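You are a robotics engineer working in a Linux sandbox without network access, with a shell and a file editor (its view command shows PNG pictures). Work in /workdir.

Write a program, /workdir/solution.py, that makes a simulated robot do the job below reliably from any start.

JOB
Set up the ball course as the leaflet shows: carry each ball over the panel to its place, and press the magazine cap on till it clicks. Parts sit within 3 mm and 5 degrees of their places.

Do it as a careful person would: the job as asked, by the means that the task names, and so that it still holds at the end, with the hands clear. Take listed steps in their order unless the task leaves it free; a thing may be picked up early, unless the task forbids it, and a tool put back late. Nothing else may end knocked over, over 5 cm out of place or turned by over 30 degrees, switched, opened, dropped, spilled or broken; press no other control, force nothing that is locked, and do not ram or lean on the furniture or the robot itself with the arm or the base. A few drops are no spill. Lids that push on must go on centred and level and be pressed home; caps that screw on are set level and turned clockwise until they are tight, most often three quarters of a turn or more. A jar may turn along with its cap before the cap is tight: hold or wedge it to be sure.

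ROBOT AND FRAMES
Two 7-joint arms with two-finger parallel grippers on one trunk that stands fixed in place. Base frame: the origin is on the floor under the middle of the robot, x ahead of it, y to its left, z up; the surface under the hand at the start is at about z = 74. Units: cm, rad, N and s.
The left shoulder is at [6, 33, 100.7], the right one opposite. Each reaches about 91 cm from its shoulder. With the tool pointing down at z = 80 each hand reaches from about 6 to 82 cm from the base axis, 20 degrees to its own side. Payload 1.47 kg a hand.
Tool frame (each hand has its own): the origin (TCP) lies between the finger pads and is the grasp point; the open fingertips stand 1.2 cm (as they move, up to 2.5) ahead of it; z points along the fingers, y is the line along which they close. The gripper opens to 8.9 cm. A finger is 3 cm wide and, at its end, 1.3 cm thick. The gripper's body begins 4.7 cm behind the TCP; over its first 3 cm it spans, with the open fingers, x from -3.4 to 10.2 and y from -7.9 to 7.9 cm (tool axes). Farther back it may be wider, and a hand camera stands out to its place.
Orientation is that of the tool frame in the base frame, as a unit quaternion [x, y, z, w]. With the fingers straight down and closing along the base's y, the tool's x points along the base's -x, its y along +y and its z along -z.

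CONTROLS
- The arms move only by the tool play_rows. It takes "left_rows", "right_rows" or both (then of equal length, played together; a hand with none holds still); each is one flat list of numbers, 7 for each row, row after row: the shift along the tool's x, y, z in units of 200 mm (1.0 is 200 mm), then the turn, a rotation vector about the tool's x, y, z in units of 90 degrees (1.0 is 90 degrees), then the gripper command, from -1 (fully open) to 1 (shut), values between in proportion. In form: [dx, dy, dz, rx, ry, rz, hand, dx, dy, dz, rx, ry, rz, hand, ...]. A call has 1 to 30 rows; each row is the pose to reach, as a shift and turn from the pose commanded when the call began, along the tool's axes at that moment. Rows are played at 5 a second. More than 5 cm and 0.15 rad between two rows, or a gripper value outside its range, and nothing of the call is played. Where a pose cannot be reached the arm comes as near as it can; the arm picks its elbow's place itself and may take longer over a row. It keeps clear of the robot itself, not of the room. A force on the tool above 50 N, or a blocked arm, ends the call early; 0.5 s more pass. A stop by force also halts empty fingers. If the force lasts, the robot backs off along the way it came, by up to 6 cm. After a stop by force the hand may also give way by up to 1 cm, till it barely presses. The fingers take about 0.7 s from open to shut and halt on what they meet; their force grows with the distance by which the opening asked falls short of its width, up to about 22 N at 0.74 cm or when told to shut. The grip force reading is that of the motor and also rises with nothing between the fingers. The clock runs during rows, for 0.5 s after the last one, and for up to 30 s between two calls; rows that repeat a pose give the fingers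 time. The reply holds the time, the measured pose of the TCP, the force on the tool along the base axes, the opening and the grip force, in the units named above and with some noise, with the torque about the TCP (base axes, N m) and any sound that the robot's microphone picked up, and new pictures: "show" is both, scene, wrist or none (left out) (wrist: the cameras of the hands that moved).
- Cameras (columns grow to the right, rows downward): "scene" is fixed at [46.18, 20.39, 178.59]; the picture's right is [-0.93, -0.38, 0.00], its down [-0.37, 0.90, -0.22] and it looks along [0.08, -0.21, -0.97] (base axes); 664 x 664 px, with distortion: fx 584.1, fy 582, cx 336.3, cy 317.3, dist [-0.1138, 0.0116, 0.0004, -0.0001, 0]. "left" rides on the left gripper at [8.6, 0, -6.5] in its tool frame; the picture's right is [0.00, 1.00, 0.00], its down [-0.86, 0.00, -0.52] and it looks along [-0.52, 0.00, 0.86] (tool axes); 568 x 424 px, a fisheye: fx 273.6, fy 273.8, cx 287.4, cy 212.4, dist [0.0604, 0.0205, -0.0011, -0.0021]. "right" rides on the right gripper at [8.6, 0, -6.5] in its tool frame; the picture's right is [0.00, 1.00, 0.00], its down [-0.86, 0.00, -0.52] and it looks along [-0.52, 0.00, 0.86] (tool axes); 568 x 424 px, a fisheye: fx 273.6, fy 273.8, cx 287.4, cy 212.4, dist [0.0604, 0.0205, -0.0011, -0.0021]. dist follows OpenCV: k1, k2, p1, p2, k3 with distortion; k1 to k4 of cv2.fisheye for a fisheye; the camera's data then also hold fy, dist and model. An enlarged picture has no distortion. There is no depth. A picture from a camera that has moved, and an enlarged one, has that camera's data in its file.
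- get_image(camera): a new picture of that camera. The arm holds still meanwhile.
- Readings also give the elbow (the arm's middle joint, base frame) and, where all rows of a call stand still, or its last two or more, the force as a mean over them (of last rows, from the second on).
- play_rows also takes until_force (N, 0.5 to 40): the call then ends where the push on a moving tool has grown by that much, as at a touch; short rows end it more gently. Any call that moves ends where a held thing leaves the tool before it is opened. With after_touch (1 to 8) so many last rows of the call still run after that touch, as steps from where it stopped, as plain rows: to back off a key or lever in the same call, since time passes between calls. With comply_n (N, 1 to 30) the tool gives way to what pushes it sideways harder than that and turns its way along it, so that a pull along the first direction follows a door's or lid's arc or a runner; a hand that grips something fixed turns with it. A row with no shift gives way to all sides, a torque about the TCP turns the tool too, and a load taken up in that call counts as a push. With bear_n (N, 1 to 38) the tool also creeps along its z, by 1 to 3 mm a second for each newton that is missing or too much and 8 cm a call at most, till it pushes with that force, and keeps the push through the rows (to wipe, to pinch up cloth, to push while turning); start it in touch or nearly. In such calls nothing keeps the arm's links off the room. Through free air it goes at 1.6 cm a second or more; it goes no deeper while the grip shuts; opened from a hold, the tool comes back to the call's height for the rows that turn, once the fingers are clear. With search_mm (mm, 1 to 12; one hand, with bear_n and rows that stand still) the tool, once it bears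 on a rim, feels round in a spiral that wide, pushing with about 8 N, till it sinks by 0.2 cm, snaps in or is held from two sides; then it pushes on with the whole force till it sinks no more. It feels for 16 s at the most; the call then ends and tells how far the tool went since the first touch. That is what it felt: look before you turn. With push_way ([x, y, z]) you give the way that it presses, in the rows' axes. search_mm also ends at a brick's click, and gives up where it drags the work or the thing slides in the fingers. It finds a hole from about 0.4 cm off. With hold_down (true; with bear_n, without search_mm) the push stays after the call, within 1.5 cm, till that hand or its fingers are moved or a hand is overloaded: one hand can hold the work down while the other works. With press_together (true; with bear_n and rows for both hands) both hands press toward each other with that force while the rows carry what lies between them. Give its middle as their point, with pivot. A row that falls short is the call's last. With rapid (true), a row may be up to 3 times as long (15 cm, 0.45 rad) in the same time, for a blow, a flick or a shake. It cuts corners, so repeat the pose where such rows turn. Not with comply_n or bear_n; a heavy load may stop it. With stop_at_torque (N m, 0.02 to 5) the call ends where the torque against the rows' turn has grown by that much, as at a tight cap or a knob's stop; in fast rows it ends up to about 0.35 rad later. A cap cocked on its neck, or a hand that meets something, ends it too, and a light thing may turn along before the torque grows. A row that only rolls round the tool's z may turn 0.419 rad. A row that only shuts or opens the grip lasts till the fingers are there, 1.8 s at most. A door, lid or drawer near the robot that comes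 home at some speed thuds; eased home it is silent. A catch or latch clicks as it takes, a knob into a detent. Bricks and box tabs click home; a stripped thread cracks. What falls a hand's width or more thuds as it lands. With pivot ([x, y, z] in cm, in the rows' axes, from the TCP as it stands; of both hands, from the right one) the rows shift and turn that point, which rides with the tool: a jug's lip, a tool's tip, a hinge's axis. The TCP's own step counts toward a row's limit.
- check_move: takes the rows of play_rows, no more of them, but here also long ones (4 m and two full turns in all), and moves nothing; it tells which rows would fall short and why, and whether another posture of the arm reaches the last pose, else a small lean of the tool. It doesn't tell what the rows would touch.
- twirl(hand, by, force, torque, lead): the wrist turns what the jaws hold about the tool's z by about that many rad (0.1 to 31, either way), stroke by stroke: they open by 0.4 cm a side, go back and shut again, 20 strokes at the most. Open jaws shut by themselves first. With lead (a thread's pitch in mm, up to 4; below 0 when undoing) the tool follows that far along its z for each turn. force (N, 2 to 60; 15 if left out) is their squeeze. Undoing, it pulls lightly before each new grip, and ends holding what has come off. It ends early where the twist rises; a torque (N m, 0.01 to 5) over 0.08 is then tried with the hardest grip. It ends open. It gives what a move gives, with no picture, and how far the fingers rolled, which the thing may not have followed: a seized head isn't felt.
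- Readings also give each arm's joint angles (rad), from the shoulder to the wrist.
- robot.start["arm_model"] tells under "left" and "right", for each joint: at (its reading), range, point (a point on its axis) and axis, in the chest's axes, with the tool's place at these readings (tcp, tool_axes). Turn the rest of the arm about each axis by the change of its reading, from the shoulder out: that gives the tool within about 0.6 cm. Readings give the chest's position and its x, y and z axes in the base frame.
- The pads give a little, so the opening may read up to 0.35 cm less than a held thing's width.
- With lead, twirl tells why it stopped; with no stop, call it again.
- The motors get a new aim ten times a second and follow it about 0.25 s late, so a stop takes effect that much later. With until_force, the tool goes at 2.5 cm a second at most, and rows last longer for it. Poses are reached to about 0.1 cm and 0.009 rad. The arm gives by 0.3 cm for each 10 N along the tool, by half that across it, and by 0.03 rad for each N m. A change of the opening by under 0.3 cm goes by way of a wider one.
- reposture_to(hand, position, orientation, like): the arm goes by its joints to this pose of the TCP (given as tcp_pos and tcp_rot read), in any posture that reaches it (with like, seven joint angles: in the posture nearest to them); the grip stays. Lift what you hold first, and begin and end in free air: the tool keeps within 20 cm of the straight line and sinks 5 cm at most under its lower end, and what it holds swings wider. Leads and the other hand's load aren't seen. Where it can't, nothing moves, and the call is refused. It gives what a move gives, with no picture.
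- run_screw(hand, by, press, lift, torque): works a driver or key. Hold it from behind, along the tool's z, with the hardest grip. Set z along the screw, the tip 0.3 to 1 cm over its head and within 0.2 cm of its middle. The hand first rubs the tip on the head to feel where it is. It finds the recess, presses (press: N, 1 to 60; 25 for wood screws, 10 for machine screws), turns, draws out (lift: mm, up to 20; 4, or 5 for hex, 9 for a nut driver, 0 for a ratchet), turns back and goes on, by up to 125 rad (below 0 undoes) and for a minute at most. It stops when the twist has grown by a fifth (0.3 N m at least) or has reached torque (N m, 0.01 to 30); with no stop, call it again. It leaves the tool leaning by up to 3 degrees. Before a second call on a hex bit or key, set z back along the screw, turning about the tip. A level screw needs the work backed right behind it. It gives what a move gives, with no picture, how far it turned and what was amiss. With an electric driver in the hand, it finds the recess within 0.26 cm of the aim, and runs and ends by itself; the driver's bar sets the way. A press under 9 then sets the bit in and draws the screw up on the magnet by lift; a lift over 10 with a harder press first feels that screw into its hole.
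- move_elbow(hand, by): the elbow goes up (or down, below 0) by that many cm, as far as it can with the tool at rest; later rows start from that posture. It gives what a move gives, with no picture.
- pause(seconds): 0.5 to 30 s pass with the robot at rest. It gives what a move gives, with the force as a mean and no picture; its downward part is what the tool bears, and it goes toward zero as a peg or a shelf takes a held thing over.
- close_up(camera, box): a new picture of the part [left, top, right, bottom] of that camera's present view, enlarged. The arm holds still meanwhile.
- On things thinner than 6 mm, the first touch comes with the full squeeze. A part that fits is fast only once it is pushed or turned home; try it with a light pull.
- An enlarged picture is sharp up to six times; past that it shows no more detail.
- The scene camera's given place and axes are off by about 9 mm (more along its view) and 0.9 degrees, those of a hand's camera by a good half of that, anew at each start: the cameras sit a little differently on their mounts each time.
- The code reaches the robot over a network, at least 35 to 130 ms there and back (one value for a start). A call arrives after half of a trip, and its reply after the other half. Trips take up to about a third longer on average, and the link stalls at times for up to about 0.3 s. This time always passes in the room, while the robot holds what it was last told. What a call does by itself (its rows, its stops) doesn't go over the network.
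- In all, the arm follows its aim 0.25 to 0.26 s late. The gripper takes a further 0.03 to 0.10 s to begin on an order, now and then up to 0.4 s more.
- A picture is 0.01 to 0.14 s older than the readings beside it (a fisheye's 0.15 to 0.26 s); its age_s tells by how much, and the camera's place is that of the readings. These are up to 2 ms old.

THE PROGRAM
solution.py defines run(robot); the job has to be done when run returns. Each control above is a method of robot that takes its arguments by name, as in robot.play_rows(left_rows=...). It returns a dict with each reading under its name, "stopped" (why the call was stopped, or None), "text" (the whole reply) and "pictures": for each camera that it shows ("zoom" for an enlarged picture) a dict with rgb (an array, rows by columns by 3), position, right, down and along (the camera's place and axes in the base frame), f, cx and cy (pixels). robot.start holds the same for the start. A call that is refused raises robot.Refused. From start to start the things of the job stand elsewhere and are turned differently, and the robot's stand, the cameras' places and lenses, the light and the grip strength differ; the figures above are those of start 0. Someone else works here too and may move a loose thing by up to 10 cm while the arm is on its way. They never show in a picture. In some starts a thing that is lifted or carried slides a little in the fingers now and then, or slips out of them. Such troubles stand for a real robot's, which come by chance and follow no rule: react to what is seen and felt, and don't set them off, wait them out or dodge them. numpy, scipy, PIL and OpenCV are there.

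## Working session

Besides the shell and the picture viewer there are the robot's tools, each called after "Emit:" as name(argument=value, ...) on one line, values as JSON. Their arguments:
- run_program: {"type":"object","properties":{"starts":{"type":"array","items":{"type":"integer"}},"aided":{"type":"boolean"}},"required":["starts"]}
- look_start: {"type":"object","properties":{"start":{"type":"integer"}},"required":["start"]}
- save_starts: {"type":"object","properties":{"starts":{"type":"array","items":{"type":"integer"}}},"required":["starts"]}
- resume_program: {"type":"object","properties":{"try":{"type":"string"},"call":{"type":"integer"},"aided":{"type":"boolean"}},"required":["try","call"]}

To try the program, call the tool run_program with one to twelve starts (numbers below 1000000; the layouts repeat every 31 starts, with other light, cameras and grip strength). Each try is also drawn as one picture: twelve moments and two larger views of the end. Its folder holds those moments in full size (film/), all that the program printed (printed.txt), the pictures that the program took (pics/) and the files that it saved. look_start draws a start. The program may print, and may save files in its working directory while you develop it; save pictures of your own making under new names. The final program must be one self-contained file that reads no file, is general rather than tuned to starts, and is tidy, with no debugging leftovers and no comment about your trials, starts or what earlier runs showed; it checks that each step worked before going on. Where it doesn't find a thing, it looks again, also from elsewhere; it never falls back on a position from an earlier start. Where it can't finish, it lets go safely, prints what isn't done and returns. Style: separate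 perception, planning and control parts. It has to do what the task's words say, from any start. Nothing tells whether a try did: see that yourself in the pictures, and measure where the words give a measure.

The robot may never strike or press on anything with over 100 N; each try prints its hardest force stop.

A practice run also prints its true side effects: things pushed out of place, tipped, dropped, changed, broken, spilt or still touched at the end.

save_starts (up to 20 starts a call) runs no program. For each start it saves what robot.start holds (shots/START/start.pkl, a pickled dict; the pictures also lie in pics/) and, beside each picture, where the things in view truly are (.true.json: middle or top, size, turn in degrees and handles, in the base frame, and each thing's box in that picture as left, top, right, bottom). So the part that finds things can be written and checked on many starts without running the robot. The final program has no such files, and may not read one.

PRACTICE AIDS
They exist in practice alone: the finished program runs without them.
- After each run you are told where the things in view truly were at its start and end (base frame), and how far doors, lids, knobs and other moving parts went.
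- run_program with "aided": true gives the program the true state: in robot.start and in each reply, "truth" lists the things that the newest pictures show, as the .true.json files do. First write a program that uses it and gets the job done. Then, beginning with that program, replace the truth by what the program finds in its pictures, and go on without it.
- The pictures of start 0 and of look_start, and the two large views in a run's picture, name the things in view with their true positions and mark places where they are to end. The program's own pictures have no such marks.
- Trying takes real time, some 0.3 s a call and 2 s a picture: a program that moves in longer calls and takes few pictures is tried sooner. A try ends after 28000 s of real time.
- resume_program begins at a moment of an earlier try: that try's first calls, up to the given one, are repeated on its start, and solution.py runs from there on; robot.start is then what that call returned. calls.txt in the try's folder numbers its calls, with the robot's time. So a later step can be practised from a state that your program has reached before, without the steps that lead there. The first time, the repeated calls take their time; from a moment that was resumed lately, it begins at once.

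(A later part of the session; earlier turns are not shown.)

Emit:
run_program(starts=[108,141,143,147,149,151,153,158], aided=true)

```text
start 108: the program ran to its end; ended at 423 s after 240 calls; force stops 0; side effects: none; picture: runs/028_start108/film.png
truly, at the start (base frame, cm): magazine tube middle [79.5, 5.1, 80.1], turned 67.0 degrees; tall ball stand middle [50.3, 43.4, 79.4], turned -131.0 degrees; short ball stand middle [43.7, 20.9, 75.5], turned 53.0 degrees; hurdle plate middle [52.5, 4.8, 79.0], turned -81.0 degrees; practice ball middle [46.0, -26.4, 75.9], turned 153.0 degrees; practice ball middle [55.5, -12.1, 75.9], turned -22.0 degrees; practice ball middle [78.0, -11.2, 75.9], turned 150.0 degrees; practice ball middle [46.9, -16.6, 75.9], turned -73.0 degrees; practice ball middle [47.6, -5.8, 75.9], turned -168.0 degrees; magazine cap middle [60.8, 31.5, 74.9], turned 40.0 degrees; parts rack middle [51.4, 11.7, 75.3], turned -81.0 degrees; ball rack middle [61.5, -23.5, 74.5], turned -90.0 degrees
truly, at the end (base frame, cm): magazine tube middle [65.6, 16.6, 83.7], turned 67.0 degrees; tall ball stand middle [50.3, 43.4, 79.4], turned -131.0 degrees; short ball stand middle [43.7, 20.9, 75.5], turned 53.0 degrees; hurdle plate middle [52.5, 4.8, 79.0], turned -81.0 degrees; practice ball middle [46.0, -26.4, 75.9], turned 153.0 degrees; practice ball middle [55.5, -12.1, 75.9], turned -22.0 degrees; practice ball middle [78.0, -11.2, 75.9], turned 150.0 degrees; practice ball middle [46.9, -16.6, 75.9], turned -73.0 degrees; practice ball middle [47.6, -5.8, 75.9], turned -168.0 degrees; magazine cap middle [73.4, 31.2, 74.9], turned 138.0 degrees
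    ~~~~~~~~~~~~~~~~~~~~~~~~~~~~~~~~~~~~~~~~~~~~~~~~~~^~~~~~~~~~~~
TypeError: unsupported operand type(s) for +: 'NoneType' and 'list'

Setback: unsupported operand type(s) for +: 'NoneType' and 'list'.
Traceback (most recent call last):
  File "solution.py", line 2311, in f
    try: action(*a)
         ~~~~~~^^^^
  File "solution.py", line 2194, in take_step
    self.close_magazine(step)
    ~~~~~~~~~~~~~~~~~~~^^^^^^
  File "solution.py", line 2184, in close_magazine
    self.bring(step)
    ~~~~~~~~~~^^^^^^
  File "solution.py", line 2172, in bring
    stop = take(seat)
  File "solution.py", line 2331, in _t
    _D['n']=99;_log('>> TWO HANDS');return _two(self,seat)
                                           ~~~~^^^^^^^^^^^
  File "solution.py", line 1991, in take_with_two_hands
    self.carry(meeting, stop, watched=False)
    ~~~~~~~~~~^^^^^^^^^^^^^^^^^^^^^^^^^^^^^^
  File "solution.py", line 2344, in _c
    _carry(self,seat,stop,*a,**k)
    ~~~~~~^^^^^^^^^^^^^^^^^^^^^^^
  File "solution.py", line 2032, in carry
    self.go(Room(self.table).flight(side, route, body, level) + route[-1:], "steady", stop)
            ~~~~~~~~~~~~~~~~~~~~~~~~~~~~~~~~~~~~~~~~~~~~~~~~~~^~~~~~~~~~~~
TypeError: unsupported operand type(s) for +: 'NoneType' and 'list'

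Setback: unsupported operand type(s) for +: 'NoneType' and 'list'.
Traceback (most recent call last):
  File "solution.py", line 2311, in f
    try: action(*a)
         ~~~~~~^^^^
  File "solution.py", line 2194, in take_step
    self.close_magazine(step)
    ~~~~~~~~~~~~~~~~~~~^^^^^^
  File "solution.py", line 2184, in close_magazine
    self.bring(step)
    ~~~~~~~~~~^^^^^^
  File "solution.py", line 2172, in bring
    stop = take(seat)
  File "solution.py", line 2331, in _t
    _D['n']=99;_log('>> TWO HANDS');return _two(self,seat)
                                           ~~~~^^^^^^^^^^^
  File "solution.py", line 1991, in take_with_two_hands
    self.carry(meeting, stop, watched=False)
    ~~~~~~~~~~^^^^^^^^^^^^^^^^^^^^^^^^^^^^^^
  File "solution.py", line 2344, in _c
    _carry(self,seat,stop,*a,**k)
    ~~~~~~^^^^^^^^^^^^^^^^^^^^^^^
  File "solution.py", line 2032, in carry
    self.go(Room(self.table).flight(side, route, body, level) + route[-1:], "steady", stop)
            ~~~~~~~~~~~~~~~~~~~~~~~~~~~~~~~~~~~~~~~~~~~~~~~~~~^~~~~~~~~~~~
TypeError: unsupported operand type(s) for +: 'NoneType' and 'list'

Setback: unsupported operand type(s) for +: 'NoneType' and 'list'.
Not in place: cap
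real 716 cpu 151

start 141: the program ran to its end; ended at 383 s after 243 calls; force stops 0; side effects: none; picture: runs/028_start141/film.png
truly, at the start (base frame, cm): magazine tube middle [60.5, 39.0, 80.1], turned -169.0 degrees; tall ball stand middle [38.2, 33.6, 79.4], turned -175.0 degrees; short ball stand middle [56.5, 24.1, 77.4], turned -146.0 degrees; hurdle plate middle [26.3, 18.5, 79.0], turned -100.0 degrees; practice ball middle [42.5, -4.6, 75.9], turned -117.0 degrees; practice ball middle [32.6, 1.5, 75.9], turned -95.0 degrees; practice ball middle [56.0, 3.7, 75.9], turned 96.0 degrees; practice ball middle [38.9, -24.5, 75.9], turned -141.0 degrees; practice ball middle [29.4, -27.6, 75.9], turned -98.0 degrees; magazine cap middle [49.3, 46.2, 74.9], turned -49.0 degrees; parts rack middle [27.5, 25.4, 75.3], turned -100.0 degrees; ball rack middle [41.5, -13.5, 74.5], turned -90.0 degrees; leaflet middle [74.9, 10.2, 87.3], turned -88.0 degrees
truly, at the end (base frame, cm): magazine tube middle [45.5, 26.6, 83.7], turned 171.0 degrees; tall ball stand middle [38.2, 33.6, 79.4], turned -175.0 degrees; short ball stand middle [56.5, 24.1, 77.4], turned -146.0 degrees; hurdle plate middle [26.3, 18.5, 79.0], turned -100.0 degrees; practice ball middle [42.5, -4.6, 75.9], turned -117.0 degrees; practice ball middle [32.6, 1.5, 75.9], turned -95.0 degrees; practice ball middle [56.0, 3.7, 75.9], turned 96.0 degrees; practice ball middle [38.9, -24.5, 75.9], turned -141.0 degrees; practice ball middle [29.4, -27.6, 75.9], turned -98.0 degrees; magazine cap middle [68.8, 53.3, 74.9], turned -88.0 degrees; parts rack middle [27.5, 25.4, 75.3], turned -100.0 degrees; ring binder middle [67.5, -42.0, 89.9], turned -90.0 degrees
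    ~~~~~~~~~~~~~~~~~~~~~~~~~~~~~~~~~~~~~~~~~~~~~~~~~~^~~~~~~~~~~~
TypeError: unsupported operand type(s) for +: 'NoneType' and 'list'

Setback: unsupported operand type(s) for +: 'NoneType' and 'list'.
Traceback (most recent call last):
  File "solution.py", line 2311, in f
    try: action(*a)
         ~~~~~~^^^^
  File "solution.py", line 2194, in take_step
    self.close_magazine(step)
    ~~~~~~~~~~~~~~~~~~~^^^^^^
  File "solution.py", line 2184, in close_magazine
    self.bring(step)
    ~~~~~~~~~~^^^^^^
  File "solution.py", line 2172, in bring
    stop = take(seat)
  File "solution.py", line 2331, in _t
    _D['n']=99;_log('>> TWO HANDS');return _two(self,seat)
                                           ~~~~^^^^^^^^^^^
  File "solution.py", line 1991, in take_with_two_hands
    self.carry(meeting, stop, watched=False)
    ~~~~~~~~~~^^^^^^^^^^^^^^^^^^^^^^^^^^^^^^
  File "solution.py", line 2344, in _c
    _carry(self,seat,stop,*a,**k)
    ~~~~~~^^^^^^^^^^^^^^^^^^^^^^^
  File "solution.py", line 2032, in carry
    self.go(Room(self.table).flight(side, route, body, level) + route[-1:], "steady", stop)
            ~~~~~~~~~~~~~~~~~~~~~~~~~~~~~~~~~~~~~~~~~~~~~~~~~~^~~~~~~~~~~~
TypeError: unsupported operand type(s) for +: 'NoneType' and 'list'

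Setback: unsupported operand type(s) for +: 'NoneType' and 'list'.
Traceback (most recent call last):
  File "solution.py", line 2311, in f
    try: action(*a)
         ~~~~~~^^^^
  File "solution.py", line 2194, in take_step
    self.close_magazine(step)
    ~~~~~~~~~~~~~~~~~~~^^^^^^
  File "solution.py", line 2184, in close_magazine
    self.bring(step)
    ~~~~~~~~~~^^^^^^
  File "solution.py", line 2172, in bring
    stop = take(seat)
  File "solution.py", line 2331, in _t
    _D['n']=99;_log('>> TWO HANDS');return _two(self,seat)
                                           ~~~~^^^^^^^^^^^
  File "solution.py", line 1991, in take_with_two_hands
    self.carry(meeting, stop, watched=False)
    ~~~~~~~~~~^^^^^^^^^^^^^^^^^^^^^^^^^^^^^^
  File "solution.py", line 2344, in _c
    _carry(self,seat,stop,*a,**k)
    ~~~~~~^^^^^^^^^^^^^^^^^^^^^^^
  File "solution.py", line 2032, in carry
    self.go(Room(self.table).flight(side, route, body, level) + route[-1:], "steady", stop)
            ~~~~~~~~~~~~~~~~~~~~~~~~~~~~~~~~~~~~~~~~~~~~~~~~~~^~~~~~~~~~~~
TypeError: unsupported operand type(s) for +: 'NoneType' and 'list'

Setback: unsupported operand type(s) for +: 'NoneType' and 'list'.
Not in place: cap
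real 594 cpu 117

start 143: the program ran to its end; ended at 428 s after 243 calls; force stops 0; side effects: none; picture: runs/028_start143/film.png
truly, at the start (base frame, cm): magazine tube middle [64.3, 31.0, 80.1], turned -156.0 degrees; tall ball stand middle [65.1, 18.3, 79.4], turned -97.0 degrees; short ball stand middle [33.8, 8.8, 77.4], turned 177.0 degrees; hurdle plate middle [42.0, 14.5, 79.0], turned -104.0 degrees; practice ball middle [42.4, -10.7, 75.9], turned 159.0 degrees; practice ball middle [34.3, -18.8, 75.9], turned 130.0 degrees; practice ball middle [59.4, -37.6, 75.9], turned -160.0 degrees; practice ball middle [45.6, -37.3, 75.9], turned -81.0 degrees; practice ball middle [66.2, 1.6, 75.9], turned -151.0 degrees; magazine cap middle [48.8, 43.1, 74.9], turned 117.0 degrees; ball rack middle [51.5, -23.5, 74.5], turned -90.0 degrees; parts rack middle [43.7, 21.3, 75.3], turned -104.0 degrees; ring binder middle [77.5, -52.0, 89.9], turned -90.0 degrees
truly, at the end (base frame, cm): magazine tube middle [55.5, 16.6, 83.7], turned -176.0 degrees; tall ball stand middle [65.1, 18.3, 79.4], turned -97.0 degrees; short ball stand middle [33.8, 8.8, 77.4], turned 177.0 degrees; hurdle plate middle [42.0, 14.5, 79.0], turned -104.0 degrees; practice ball middle [42.4, -10.7, 75.9], turned 159.0 degrees; practice ball middle [34.3, -18.8, 75.9], turned 130.0 degrees; practice ball middle [59.4, -37.6, 75.9], turned -160.0 degrees; practice ball middle [45.6, -37.3, 75.9], turned -81.0 degrees; practice ball middle [66.2, 1.6, 75.9], turned -151.0 degrees; magazine cap middle [61.5, 45.7, 74.9], turned 69.0 degrees
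    ~~~~~~~~~~~~~~~~~~~~~~~~~~~~~~~~~~~~~~~~~~~~~~~~~~^~~~~~~~~~~~
TypeError: unsupported operand type(s) for +: 'NoneType' and 'list'

Setback: unsupported operand type(s) for +: 'NoneType' and 'list'.
Traceback (most recent call last):
  File "solution.py", line 2311, in f
    try: action(*a)
         ~~~~~~^^^^
  File "solution.py", line 2194, in take_step
    self.close_magazine(step)
    ~~~~~~~~~~~~~~~~~~~^^^^^^
  File "solution.py", line 2184, in close_magazine
    self.bring(step)
    ~~~~~~~~~~^^^^^^
  File "solution.py", line 2172, in bring
    stop = take(seat)
  File "solution.py", line 2331, in _t
    _D['n']=99;_log('>> TWO HANDS');return _two(self,seat)
                                           ~~~~^^^^^^^^^^^
  File "solution.py", line 1991, in take_with_two_hands
    self.carry(meeting, stop, watched=False)
    ~~~~~~~~~~^^^^^^^^^^^^^^^^^^^^^^^^^^^^^^
  File "solution.py", line 2344, in _c
    _carry(self,seat,stop,*a,**k)
    ~~~~~~^^^^^^^^^^^^^^^^^^^^^^^
  File "solution.py", line 2032, in carry
    self.go(Room(self.table).flight(side, route, body, level) + route[-1:], "steady", stop)
            ~~~~~~~~~~~~~~~~~~~~~~~~~~~~~~~~~~~~~~~~~~~~~~~~~~^~~~~~~~~~~~
TypeError: unsupported operand type(s) for +: 'NoneType' and 'list'

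Setback: unsupported operand type(s) for +: 'NoneType' and 'list'.
Traceback (most recent call last):
  File "solution.py", line 2311, in f
    try: action(*a)
         ~~~~~~^^^^
  File "solution.py", line 2194, in take_step
    self.close_magazine(step)
    ~~~~~~~~~~~~~~~~~~~^^^^^^
  File "solution.py", line 2184, in close_magazine
    self.bring(step)
    ~~~~~~~~~~^^^^^^
  File "solution.py", line 2172, in bring
    stop = take(seat)
  File "solution.py", line 2331, in _t
    _D['n']=99;_log('>> TWO HANDS');return _two(self,seat)
                                           ~~~~^^^^^^^^^^^
  File "solution.py", line 1991, in take_with_two_hands
    self.carry(meeting, stop, watched=False)
    ~~~~~~~~~~^^^^^^^^^^^^^^^^^^^^^^^^^^^^^^
  File "solution.py", line 2344, in _c
    _carry(self,seat,stop,*a,**k)
    ~~~~~~^^^^^^^^^^^^^^^^^^^^^^^
  File "solution.py", line 2032, in carry
    self.go(Room(self.table).flight(side, route, body, level) + route[-1:], "steady", stop)
            ~~~~~~~~~~~~~~~~~~~~~~~~~~~~~~~~~~~~~~~~~~~~~~~~~~^~~~~~~~~~~~
TypeError: unsupported operand type(s) for +: 'NoneType' and 'list'

Setback: unsupported operand type(s) for +: 'NoneType' and 'list'.
Not in place: cap
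real 736 cpu 156

start 147: the program ran to its end; ended at 392 s after 241 calls; force stops 0; side effects: none; picture: runs/028_start147/film.png
truly, at the start (base frame, cm): magazine tube middle [54.2, 46.9, 80.1], turned 17.0 degrees; tall ball stand middle [74.0, 28.3, 79.4], turned -46.0 degrees; short ball stand middle [44.3, 41.3, 77.4], turned 93.0 degrees; hurdle plate middle [46.9, 16.8, 79.0], turned -90.0 degrees; practice ball middle [69.8, -29.0, 75.9], turned -165.0 degrees; practice ball middle [48.6, 5.0, 75.9], turned -137.0 degrees; practice ball middle [50.9, -33.2, 75.9], turned 100.0 degrees; practice ball middle [46.3, -16.3, 75.9], turned 115.0 degrees; practice ball middle [55.4, 7.2, 75.9], turned -161.0 degrees; magazine cap middle [62.9, 40.1, 74.9], turned -136.0 degrees; parts rack middle [46.9, 23.8, 75.3], turned -90.0 degrees; ball rack middle [61.5, -18.5, 74.5], turned -90.0 degrees
truly, at the end (base frame, cm): magazine tube middle [65.5, 21.5, 83.7], turned -13.0 degrees; tall ball stand middle [74.0, 28.3, 79.4], turned -46.0 degrees; short ball stand middle [44.3, 41.3, 77.4], turned 93.0 degrees; hurdle plate middle [46.9, 16.8, 79.0], turned -90.0 degrees; practice ball middle [69.8, -29.0, 75.9], turned -165.0 degrees; practice ball middle [48.6, 5.0, 75.9], turned -137.0 degrees; practice ball middle [50.9, -33.2, 75.9], turned 100.0 degrees; practice ball middle [46.3, -16.3, 75.9], turned 115.0 degrees; practice ball middle [55.4, 7.2, 75.9], turned -161.0 degrees; magazine cap middle [75.7, 43.8, 74.9], turned -12.0 degrees
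    ~~~~~~~~~~~~~~~~~~~~~~~~~~~~~~~~~~~~~~~~~~~~~~~~~~^~~~~~~~~~~~
TypeError: unsupported operand type(s) for +: 'NoneType' and 'list'

Setback: unsupported operand type(s) for +: 'NoneType' and 'list'.
Traceback (most recent call last):
  File "solution.py", line 2311, in f
    try: action(*a)
         ~~~~~~^^^^
  File "solution.py", line 2194, in take_step
    self.close_magazine(step)
    ~~~~~~~~~~~~~~~~~~~^^^^^^
  File "solution.py", line 2184, in close_magazine
    self.bring(step)
    ~~~~~~~~~~^^^^^^
  File "solution.py", line 2172, in bring
    stop = take(seat)
  File "solution.py", line 2331, in _t
    _D['n']=99;_log('>> TWO HANDS');return _two(self,seat)
                                           ~~~~^^^^^^^^^^^
  File "solution.py", line 1991, in take_with_two_hands
    self.carry(meeting, stop, watched=False)
    ~~~~~~~~~~^^^^^^^^^^^^^^^^^^^^^^^^^^^^^^
  File "solution.py", line 2344, in _c
    _carry(self,seat,stop,*a,**k)
    ~~~~~~^^^^^^^^^^^^^^^^^^^^^^^
  File "solution.py", line 2032, in carry
    self.go(Room(self.table).flight(side, route, body, level) + route[-1:], "steady", stop)
            ~~~~~~~~~~~~~~~~~~~~~~~~~~~~~~~~~~~~~~~~~~~~~~~~~~^~~~~~~~~~~~
TypeError: unsupported operand type(s) for +: 'NoneType' and 'list'

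Setback: unsupported operand type(s) for +: 'NoneType' and 'list'.
Traceback (most recent call last):
  File "solution.py", line 2311, in f
    try: action(*a)
         ~~~~~~^^^^
  File "solution.py", line 2194, in take_step
    self.close_magazine(step)
    ~~~~~~~~~~~~~~~~~~~^^^^^^
  File "solution.py", line 2184, in close_magazine
    self.bring(step)
    ~~~~~~~~~~^^^^^^
  File "solution.py", line 2172, in bring
    stop = take(seat)
  File "solution.py", line 2331, in _t
    _D['n']=99;_log('>> TWO HANDS');return _two(self,seat)
                                           ~~~~^^^^^^^^^^^
  File "solution.py", line 1991, in take_with_two_hands
    self.carry(meeting, stop, watched=False)
    ~~~~~~~~~~^^^^^^^^^^^^^^^^^^^^^^^^^^^^^^
  File "solution.py", line 2344, in _c
    _carry(self,seat,stop,*a,**k)
    ~~~~~~^^^^^^^^^^^^^^^^^^^^^^^
  File "solution.py", line 2032, in carry
    self.go(Room(self.table).flight(side, route, body, level) + route[-1:], "steady", stop)
            ~~~~~~~~~~~~~~~~~~~~~~~~~~~~~~~~~~~~~~~~~~~~~~~~~~^~~~~~~~~~~~
TypeError: unsupported operand type(s) for +: 'NoneType' and 'list'

Setback: unsupported operand type(s) for +: 'NoneType' and 'list'.
Not in place: cap
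real 670 cpu 138

start 149: the program ran to its end; ended at 414 s after 241 calls; force stops 0; side effects: none; picture: runs/028_start149/film.png
truly, at the start (base frame, cm): magazine tube middle [61.4, 35.7, 80.1], turned -121.0 degrees; tall ball stand middle [75.0, 15.7, 79.4], turned 57.0 degrees; short ball stand middle [48.7, -7.5, 77.4], turned -87.0 degrees; hurdle plate middle [53.0, 9.8, 79.0], turned -84.0 degrees; practice ball middle [47.8, -26.3, 75.9], turned 153.0 degrees; practice ball middle [79.5, -28.1, 75.9], turned -65.0 degrees; practice ball middle [48.3, -15.6, 75.9], turned -114.0 degrees; practice ball middle [46.6, -33.0, 75.9], turned -21.0 degrees; practice ball middle [71.2, -40.0, 75.9], turned 167.0 degrees; magazine cap middle [79.2, -2.8, 74.9], turned -178.0 degrees; parts rack middle [52.3, 16.8, 75.3], turned -84.0 degrees; ball rack middle [61.5, -28.5, 74.5], turned -90.0 degrees
truly, at the end (base frame, cm): magazine tube middle [65.5, 11.5, 83.7], turned -141.0 degrees; tall ball stand middle [75.0, 15.7, 79.4], turned 57.0 degrees; short ball stand middle [48.7, -7.5, 77.4], turned -87.0 degrees; hurdle plate middle [53.0, 9.8, 79.0], turned -84.0 degrees; practice ball middle [47.8, -26.3, 75.9], turned 153.0 degrees; practice ball middle [79.5, -28.1, 75.9], turned -65.0 degrees; practice ball middle [48.3, -15.6, 75.9], turned -114.0 degrees; practice ball middle [46.6, -33.0, 75.9], turned -21.0 degrees; practice ball middle [71.2, -40.0, 75.9], turned 167.0 degrees; magazine cap middle [83.5, -2.3, 74.9], turned 23.0 degrees
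    ~~~~~~~~~~~~~~~~~~~~~~~~~~~~~~~~~~~~~~~~~~~~~~~~~~^~~~~~~~~~~~
TypeError: unsupported operand type(s) for +: 'NoneType' and 'list'

Setback: unsupported operand type(s) for +: 'NoneType' and 'list'.
Traceback (most recent call last):
  File "solution.py", line 2311, in f
    try: action(*a)
         ~~~~~~^^^^
  File "solution.py", line 2194, in take_step
    self.close_magazine(step)
    ~~~~~~~~~~~~~~~~~~~^^^^^^
  File "solution.py", line 2184, in close_magazine
    self.bring(step)
    ~~~~~~~~~~^^^^^^
  File "solution.py", line 2172, in bring
    stop = take(seat)
  File "solution.py", line 2331, in _t
    _D['n']=99;_log('>> TWO HANDS');return _two(self,seat)
                                           ~~~~^^^^^^^^^^^
  File "solution.py", line 1991, in take_with_two_hands
    self.carry(meeting, stop, watched=False)
    ~~~~~~~~~~^^^^^^^^^^^^^^^^^^^^^^^^^^^^^^
  File "solution.py", line 2344, in _c
    _carry(self,seat,stop,*a,**k)
    ~~~~~~^^^^^^^^^^^^^^^^^^^^^^^
  File "solution.py", line 2032, in carry
    self.go(Room(self.table).flight(side, route, body, level) + route[-1:], "steady", stop)
            ~~~~~~~~~~~~~~~~~~~~~~~~~~~~~~~~~~~~~~~~~~~~~~~~~~^~~~~~~~~~~~
TypeError: unsupported operand type(s) for +: 'NoneType' and 'list'

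Setback: unsupported operand type(s) for +: 'NoneType' and 'list'.
Traceback (most recent call last):
  File "solution.py", line 2311, in f
    try: action(*a)
         ~~~~~~^^^^
  File "solution.py", line 2194, in take_step
    self.close_magazine(step)
    ~~~~~~~~~~~~~~~~~~~^^^^^^
  File "solution.py", line 2184, in close_magazine
    self.bring(step)
    ~~~~~~~~~~^^^^^^
  File "solution.py", line 2172, in bring
    stop = take(seat)
  File "solution.py", line 2331, in _t
    _D['n']=99;_log('>> TWO HANDS');return _two(self,seat)
                                           ~~~~^^^^^^^^^^^
  File "solution.py", line 1991, in take_with_two_hands
    self.carry(meeting, stop, watched=False)
    ~~~~~~~~~~^^^^^^^^^^^^^^^^^^^^^^^^^^^^^^
  File "solution.py", line 2344, in _c
    _carry(self,seat,stop,*a,**k)
    ~~~~~~^^^^^^^^^^^^^^^^^^^^^^^
  File "solution.py", line 2032, in carry
    self.go(Room(self.table).flight(side, route, body, level) + route[-1:], "steady", stop)
            ~~~~~~~~~~~~~~~~~~~~~~~~~~~~~~~~~~~~~~~~~~~~~~~~~~^~~~~~~~~~~~
TypeError: unsupported operand type(s) for +: 'NoneType' and 'list'

Setback: unsupported operand type(s) for +: 'NoneType' and 'list'.
Not in place: cap
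real 731 cpu 150

start 151: the program ran to its end; ended at 390 s after 238 calls; force stops 0; side effects: none; picture: runs/028_start151/film.png
truly, at the start (base frame, cm): magazine tube middle [55.9, 28.0, 80.1], turned -161.0 degrees; tall ball stand middle [66.2, 27.9, 79.4], turned 48.0 degrees; short ball stand middle [67.0, 19.5, 75.5], turned 93.0 degrees; hurdle plate middle [42.9, 7.5, 79.0], turned -90.0 degrees; practice ball middle [71.8, -18.1, 75.9], turned -78.0 degrees; practice ball middle [68.3, -9.4, 75.9], turned -167.0 degrees; practice ball middle [43.9, -8.7, 75.9], turned -71.0 degrees; practice ball middle [37.4, -10.6, 75.9], turned -115.0 degrees; practice ball middle [58.9, -34.8, 75.9], turned 18.0 degrees; magazine cap middle [49.6, 42.2, 74.9], turned 131.0 degrees; ball rack middle [51.5, -23.5, 74.5], turned -90.0 degrees; parts rack middle [43.0, 14.5, 75.3], turned -90.0 degrees
truly, at the end (base frame, cm): magazine tube middle [55.5, 16.5, 83.7], turned -172.0 degrees; tall ball stand middle [66.2, 27.9, 79.4], turned 48.0 degrees; short ball stand middle [67.0, 19.5, 75.5], turned 93.0 degrees; hurdle plate middle [42.9, 7.5, 79.0], turned -90.0 degrees; practice ball middle [71.8, -18.1, 75.9], turned -78.0 degrees; practice ball middle [68.3, -9.4, 75.9], turned -167.0 degrees; practice ball middle [43.9, -8.7, 75.9], turned -71.0 degrees; practice ball middle [37.4, -10.6, 75.9], turned -115.0 degrees; practice ball middle [58.9, -34.8, 75.9], turned 18.0 degrees; magazine cap middle [63.2, 43.2, 74.9], turned 57.0 degrees
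    ~~~~~~~~~~~~~~~~~~~~~~~~~~~~~~~~~~~~~~~~~~~~~~~~~~^~~~~~~~~~~~
TypeError: unsupported operand type(s) for +: 'NoneType' and 'list'

Setback: unsupported operand type(s) for +: 'NoneType' and 'list'.
Traceback (most recent call last):
  File "solution.py", line 2311, in f
    try: action(*a)
         ~~~~~~^^^^
  File "solution.py", line 2194, in take_step
    self.close_magazine(step)
    ~~~~~~~~~~~~~~~~~~~^^^^^^
  File "solution.py", line 2184, in close_magazine
    self.bring(step)
    ~~~~~~~~~~^^^^^^
  File "solution.py", line 2172, in bring
    stop = take(seat)
  File "solution.py", line 2331, in _t
    _D['n']=99;_log('>> TWO HANDS');return _two(self,seat)
                                           ~~~~^^^^^^^^^^^
  File "solution.py", line 1991, in take_with_two_hands
    self.carry(meeting, stop, watched=False)
    ~~~~~~~~~~^^^^^^^^^^^^^^^^^^^^^^^^^^^^^^
  File "solution.py", line 2344, in _c
    _carry(self,seat,stop,*a,**k)
    ~~~~~~^^^^^^^^^^^^^^^^^^^^^^^
  File "solution.py", line 2032, in carry
    self.go(Room(self.table).flight(side, route, body, level) + route[-1:], "steady", stop)
            ~~~~~~~~~~~~~~~~~~~~~~~~~~~~~~~~~~~~~~~~~~~~~~~~~~^~~~~~~~~~~~
TypeError: unsupported operand type(s) for +: 'NoneType' and 'list'

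Setback: unsupported operand type(s) for +: 'NoneType' and 'list'.
Traceback (most recent call last):
  File "solution.py", line 2311, in f
    try: action(*a)
         ~~~~~~^^^^
  File "solution.py", line 2194, in take_step
    self.close_magazine(step)
    ~~~~~~~~~~~~~~~~~~~^^^^^^
  File "solution.py", line 2184, in close_magazine
    self.bring(step)
    ~~~~~~~~~~^^^^^^
  File "solution.py", line 2172, in bring
    stop = take(seat)
  File "solution.py", line 2331, in _t
    _D['n']=99;_log('>> TWO HANDS');return _two(self,seat)
                                           ~~~~^^^^^^^^^^^
  File "solution.py", line 1991, in take_with_two_hands
    self.carry(meeting, stop, watched=False)
    ~~~~~~~~~~^^^^^^^^^^^^^^^^^^^^^^^^^^^^^^
  File "solution.py", line 2344, in _c
    _carry(self,seat,stop,*a,**k)
    ~~~~~~^^^^^^^^^^^^^^^^^^^^^^^
  File "solution.py", line 2032, in carry
    self.go(Room(self.table).flight(side, route, body, level) + route[-1:], "steady", stop)
            ~~~~~~~~~~~~~~~~~~~~~~~~~~~~~~~~~~~~~~~~~~~~~~~~~~^~~~~~~~~~~~
TypeError: unsupported operand type(s) for +: 'NoneType' and 'list'

Setback: unsupported operand type(s) for +: 'NoneType' and 'list'.
Not in place: cap
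real 694 cpu 146

start 153: the program ran to its end; ended at 388 s after 239 calls; force stops 0; side effects: none; picture: runs/028_start153/film.png
truly, at the start (base frame, cm): magazine tube middle [66.7, 17.7, 80.1], turned 19.0 degrees; tall ball stand middle [40.9, 2.4, 79.4], turned -167.0 degrees; short ball stand middle [31.6, 31.6, 77.4], turned 64.0 degrees; hurdle plate middle [33.0, 6.7, 79.0], turned -84.0 degrees; practice ball middle [46.8, -40.1, 75.9], turned 153.0 degrees; practice ball middle [40.0, -5.0, 75.9], turned -135.0 degrees; practice ball middle [66.4, -23.2, 75.9], turned 179.0 degrees; practice ball middle [59.2, -24.7, 75.9], turned 117.0 degrees; practice ball middle [35.1, -12.1, 75.9], turned 125.0 degrees; magazine cap middle [50.1, 34.3, 74.9], turned 167.0 degrees; parts rack middle [32.2, 13.7, 75.3], turned -84.0 degrees; ball rack middle [46.5, -28.5, 74.5], turned -90.0 degrees
truly, at the end (base frame, cm): magazine tube middle [50.4, 11.6, 83.7], turned -1.0 degrees; tall ball stand middle [40.9, 2.4, 79.4], turned -167.0 degrees; short ball stand middle [31.6, 31.6, 77.4], turned 64.0 degrees; hurdle plate middle [33.0, 6.7, 79.0], turned -84.0 degrees; practice ball middle [46.8, -40.1, 75.9], turned 153.0 degrees; practice ball middle [40.0, -5.0, 75.9], turned -135.0 degrees; practice ball middle [66.4, -23.2, 75.9], turned 179.0 degrees; practice ball middle [59.2, -24.7, 75.9], turned 117.0 degrees; practice ball middle [35.1, -12.1, 75.9], turned 125.0 degrees; magazine cap middle [62.3, 35.2, 74.9], turned 16.0 degrees; ball rack middle [46.5, -28.5, 74.5], turned -90.0 degrees
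    ~~~~~~~~~~~~~~~~~~~~~~~~~~~~~~~~~~~~~~~~~~~~~~~~~~^~~~~~~~~~~~
TypeError: unsupported operand type(s) for +: 'NoneType' and 'list'

Setback: unsupported operand type(s) for +: 'NoneType' and 'list'.
Traceback (most recent call last):
  File "solution.py", line 2311, in f
    try: action(*a)
         ~~~~~~^^^^
  File "solution.py", line 2194, in take_step
    self.close_magazine(step)
    ~~~~~~~~~~~~~~~~~~~^^^^^^
  File "solution.py", line 2184, in close_magazine
    self.bring(step)
    ~~~~~~~~~~^^^^^^
  File "solution.py", line 2172, in bring
    stop = take(seat)
  File "solution.py", line 2331, in _t
    _D['n']=99;_log('>> TWO HANDS');return _two(self,seat)
                                           ~~~~^^^^^^^^^^^
  File "solution.py", line 1991, in take_with_two_hands
    self.carry(meeting, stop, watched=False)
    ~~~~~~~~~~^^^^^^^^^^^^^^^^^^^^^^^^^^^^^^
  File "solution.py", line 2344, in _c
    _carry(self,seat,stop,*a,**k)
    ~~~~~~^^^^^^^^^^^^^^^^^^^^^^^
  File "solution.py", line 2032, in carry
    self.go(Room(self.table).flight(side, route, body, level) + route[-1:], "steady", stop)
            ~~~~~~~~~~~~~~~~~~~~~~~~~~~~~~~~~~~~~~~~~~~~~~~~~~^~~~~~~~~~~~
TypeError: unsupported operand type(s) for +: 'NoneType' and 'list'

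Setback: unsupported operand type(s) for +: 'NoneType' and 'list'.
Traceback (most recent call last):
  File "solution.py", line 2311, in f
    try: action(*a)
         ~~~~~~^^^^
  File "solution.py", line 2194, in take_step
    self.close_magazine(step)
    ~~~~~~~~~~~~~~~~~~~^^^^^^
  File "solution.py", line 2184, in close_magazine
    self.bring(step)
    ~~~~~~~~~~^^^^^^
  File "solution.py", line 2172, in bring
    stop = take(seat)
  File "solution.py", line 2331, in _t
    _D['n']=99;_log('>> TWO HANDS');return _two(self,seat)
                                           ~~~~^^^^^^^^^^^
  File "solution.py", line 1991, in take_with_two_hands
    self.carry(meeting, stop, watched=False)
    ~~~~~~~~~~^^^^^^^^^^^^^^^^^^^^^^^^^^^^^^
  File "solution.py", line 2344, in _c
    _carry(self,seat,stop,*a,**k)
    ~~~~~~^^^^^^^^^^^^^^^^^^^^^^^
  File "solution.py", line 2032, in carry
    self.go(Room(self.table).flight(side, route, body, level) + route[-1:], "steady", stop)
            ~~~~~~~~~~~~~~~~~~~~~~~~~~~~~~~~~~~~~~~~~~~~~~~~~~^~~~~~~~~~~~
TypeError: unsupported operand type(s) for +: 'NoneType' and 'list'

Setback: unsupported operand type(s) for +: 'NoneType' and 'list'.
Not in place: cap
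real 674 cpu 145

start 158: the program ran to its end; ended at 405 s after 242 calls; force stops 0; side effects: none; picture: runs/028_start158/film.png
truly, at the start (base frame, cm): magazine tube middle [63.7, 25.3, 80.1], turned -6.0 degrees; tall ball stand middle [39.2, 36.6, 79.4], turned 46.0 degrees; short ball stand middle [45.6, -7.4, 77.4], turned -132.0 degrees; hurdle plate middle [39.1, 19.6, 79.0], turned -115.0 degrees; practice ball middle [40.3, -30.0, 75.9], turned 165.0 degrees; practice ball middle [36.5, -2.7, 75.9], turned -146.0 degrees; practice ball middle [69.0, -10.2, 75.9], turned -99.0 degrees; practice ball middle [69.7, -27.3, 76.4], turned -91.0 degrees; practice ball middle [50.4, -37.5, 75.9], turned -15.0 degrees; magazine cap middle [60.5, 41.7, 74.9], turned -88.0 degrees; parts rack middle [42.0, 25.9, 75.3], turned -115.0 degrees; ball rack middle [60.0, -22.0, 74.5], turned -81.0 degrees
truly, at the end (base frame, cm): magazine tube middle [55.5, 16.5, 83.7], turned -16.0 degrees; tall ball stand middle [39.2, 36.6, 79.4], turned 46.0 degrees; short ball stand middle [45.6, -7.4, 77.4], turned -132.0 degrees; hurdle plate middle [39.1, 19.6, 79.0], turned -115.0 degrees; practice ball middle [40.3, -30.0, 75.9], turned 165.0 degrees; practice ball middle [36.5, -2.7, 75.9], turned -146.0 degrees; practice ball middle [69.0, -10.2, 75.9], turned -99.0 degrees; practice ball middle [69.7, -27.3, 76.4], turned -91.0 degrees; practice ball middle [50.4, -37.5, 75.9], turned -15.0 degrees; magazine cap middle [75.5, 46.9, 74.9], turned -54.0 degrees; parts rack middle [42.0, 25.9, 75.3], turned -115.0 degrees
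    ~~~~~~~~~~~~~~~~~~~~~~~~~~~~~~~~~~~~~~~~~~~~~~~~~~^~~~~~~~~~~~
TypeError: unsupported operand type(s) for +: 'NoneType' and 'list'

Setback: unsupported operand type(s) for +: 'NoneType' and 'list'.
Traceback (most recent call last):
  File "solution.py", line 2311, in f
    try: action(*a)
         ~~~~~~^^^^
  File "solution.py", line 2194, in take_step
    self.close_magazine(step)
    ~~~~~~~~~~~~~~~~~~~^^^^^^
  File "solution.py", line 2184, in close_magazine
    self.bring(step)
    ~~~~~~~~~~^^^^^^
  File "solution.py", line 2172, in bring
    stop = take(seat)
  File "solution.py", line 2331, in _t
    _D['n']=99;_log('>> TWO HANDS');return _two(self,seat)
                                           ~~~~^^^^^^^^^^^
  File "solution.py", line 1991, in take_with_two_hands
    self.carry(meeting, stop, watched=False)
    ~~~~~~~~~~^^^^^^^^^^^^^^^^^^^^^^^^^^^^^^
  File "solution.py", line 2344, in _c
    _carry(self,seat,stop,*a,**k)
    ~~~~~~^^^^^^^^^^^^^^^^^^^^^^^
  File "solution.py", line 2032, in carry
    self.go(Room(self.table).flight(side, route, body, level) + route[-1:], "steady", stop)
            ~~~~~~~~~~~~~~~~~~~~~~~~~~~~~~~~~~~~~~~~~~~~~~~~~~^~~~~~~~~~~~
TypeError: unsupported operand type(s) for +: 'NoneType' and 'list'

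Setback: unsupported operand type(s) for +: 'NoneType' and 'list'.
Traceback (most recent call last):
  File "solution.py", line 2311, in f
    try: action(*a)
         ~~~~~~^^^^
  File "solution.py", line 2194, in take_step
    self.close_magazine(step)
    ~~~~~~~~~~~~~~~~~~~^^^^^^
  File "solution.py", line 2184, in close_magazine
    self.bring(step)
    ~~~~~~~~~~^^^^^^
  File "solution.py", line 2172, in bring
    stop = take(seat)
  File "solution.py", line 2331, in _t
    _D['n']=99;_log('>> TWO HANDS');return _two(self,seat)
                                           ~~~~^^^^^^^^^^^
  File "solution.py", line 1991, in take_with_two_hands
    self.carry(meeting, stop, watched=False)
    ~~~~~~~~~~^^^^^^^^^^^^^^^^^^^^^^^^^^^^^^
  File "solution.py", line 2344, in _c
    _carry(self,seat,stop,*a,**k)
    ~~~~~~^^^^^^^^^^^^^^^^^^^^^^^
  File "solution.py", line 2032, in carry
    self.go(Room(self.table).flight(side, route, body, level) + route[-1:], "steady", stop)
            ~~~~~~~~~~~~~~~~~~~~~~~~~~~~~~~~~~~~~~~~~~~~~~~~~~^~~~~~~~~~~~
TypeError: unsupported operand type(s) for +: 'NoneType' and 'list'

Setback: unsupported operand type(s) for +: 'NoneType' and 'list'.
Not in place: cap
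real 763 cpu 184
```

```bash
cd /workdir; ls; wc -l src/*.py; grep -n "CRUISE" src/*.py
```

```text
build.sh
dev
pics
runs
shots
solution.py
src
src_v1
src_v2
start0
v
   240 src/a_head.py
   278 src/b_things.py
   297 src/c_views.py
   239 src/d_find.py
    83 src/e_kin.py
   413 src/f_plan.py
   129 src/g_control.py
   542 src/h_job.py
  2221 total
src/f_plan.py:156:    """What the hand has to keep clear of. At CRUISE it clears whatever may stand loose on the table."""
src/f_plan.py:157:    CRUISE = TABLE + 15.0
src/f_plan.py:180:    def flight(self, side, tools, body, level=CRUISE):
src/f_plan.py:183:        for height in np.arange(level, self.CRUISE + 19, 1.5):
src/f_plan.py:347:        tool = raised(tool, [HAND_BODY, fingers(OPEN)], Room.CRUISE)
```

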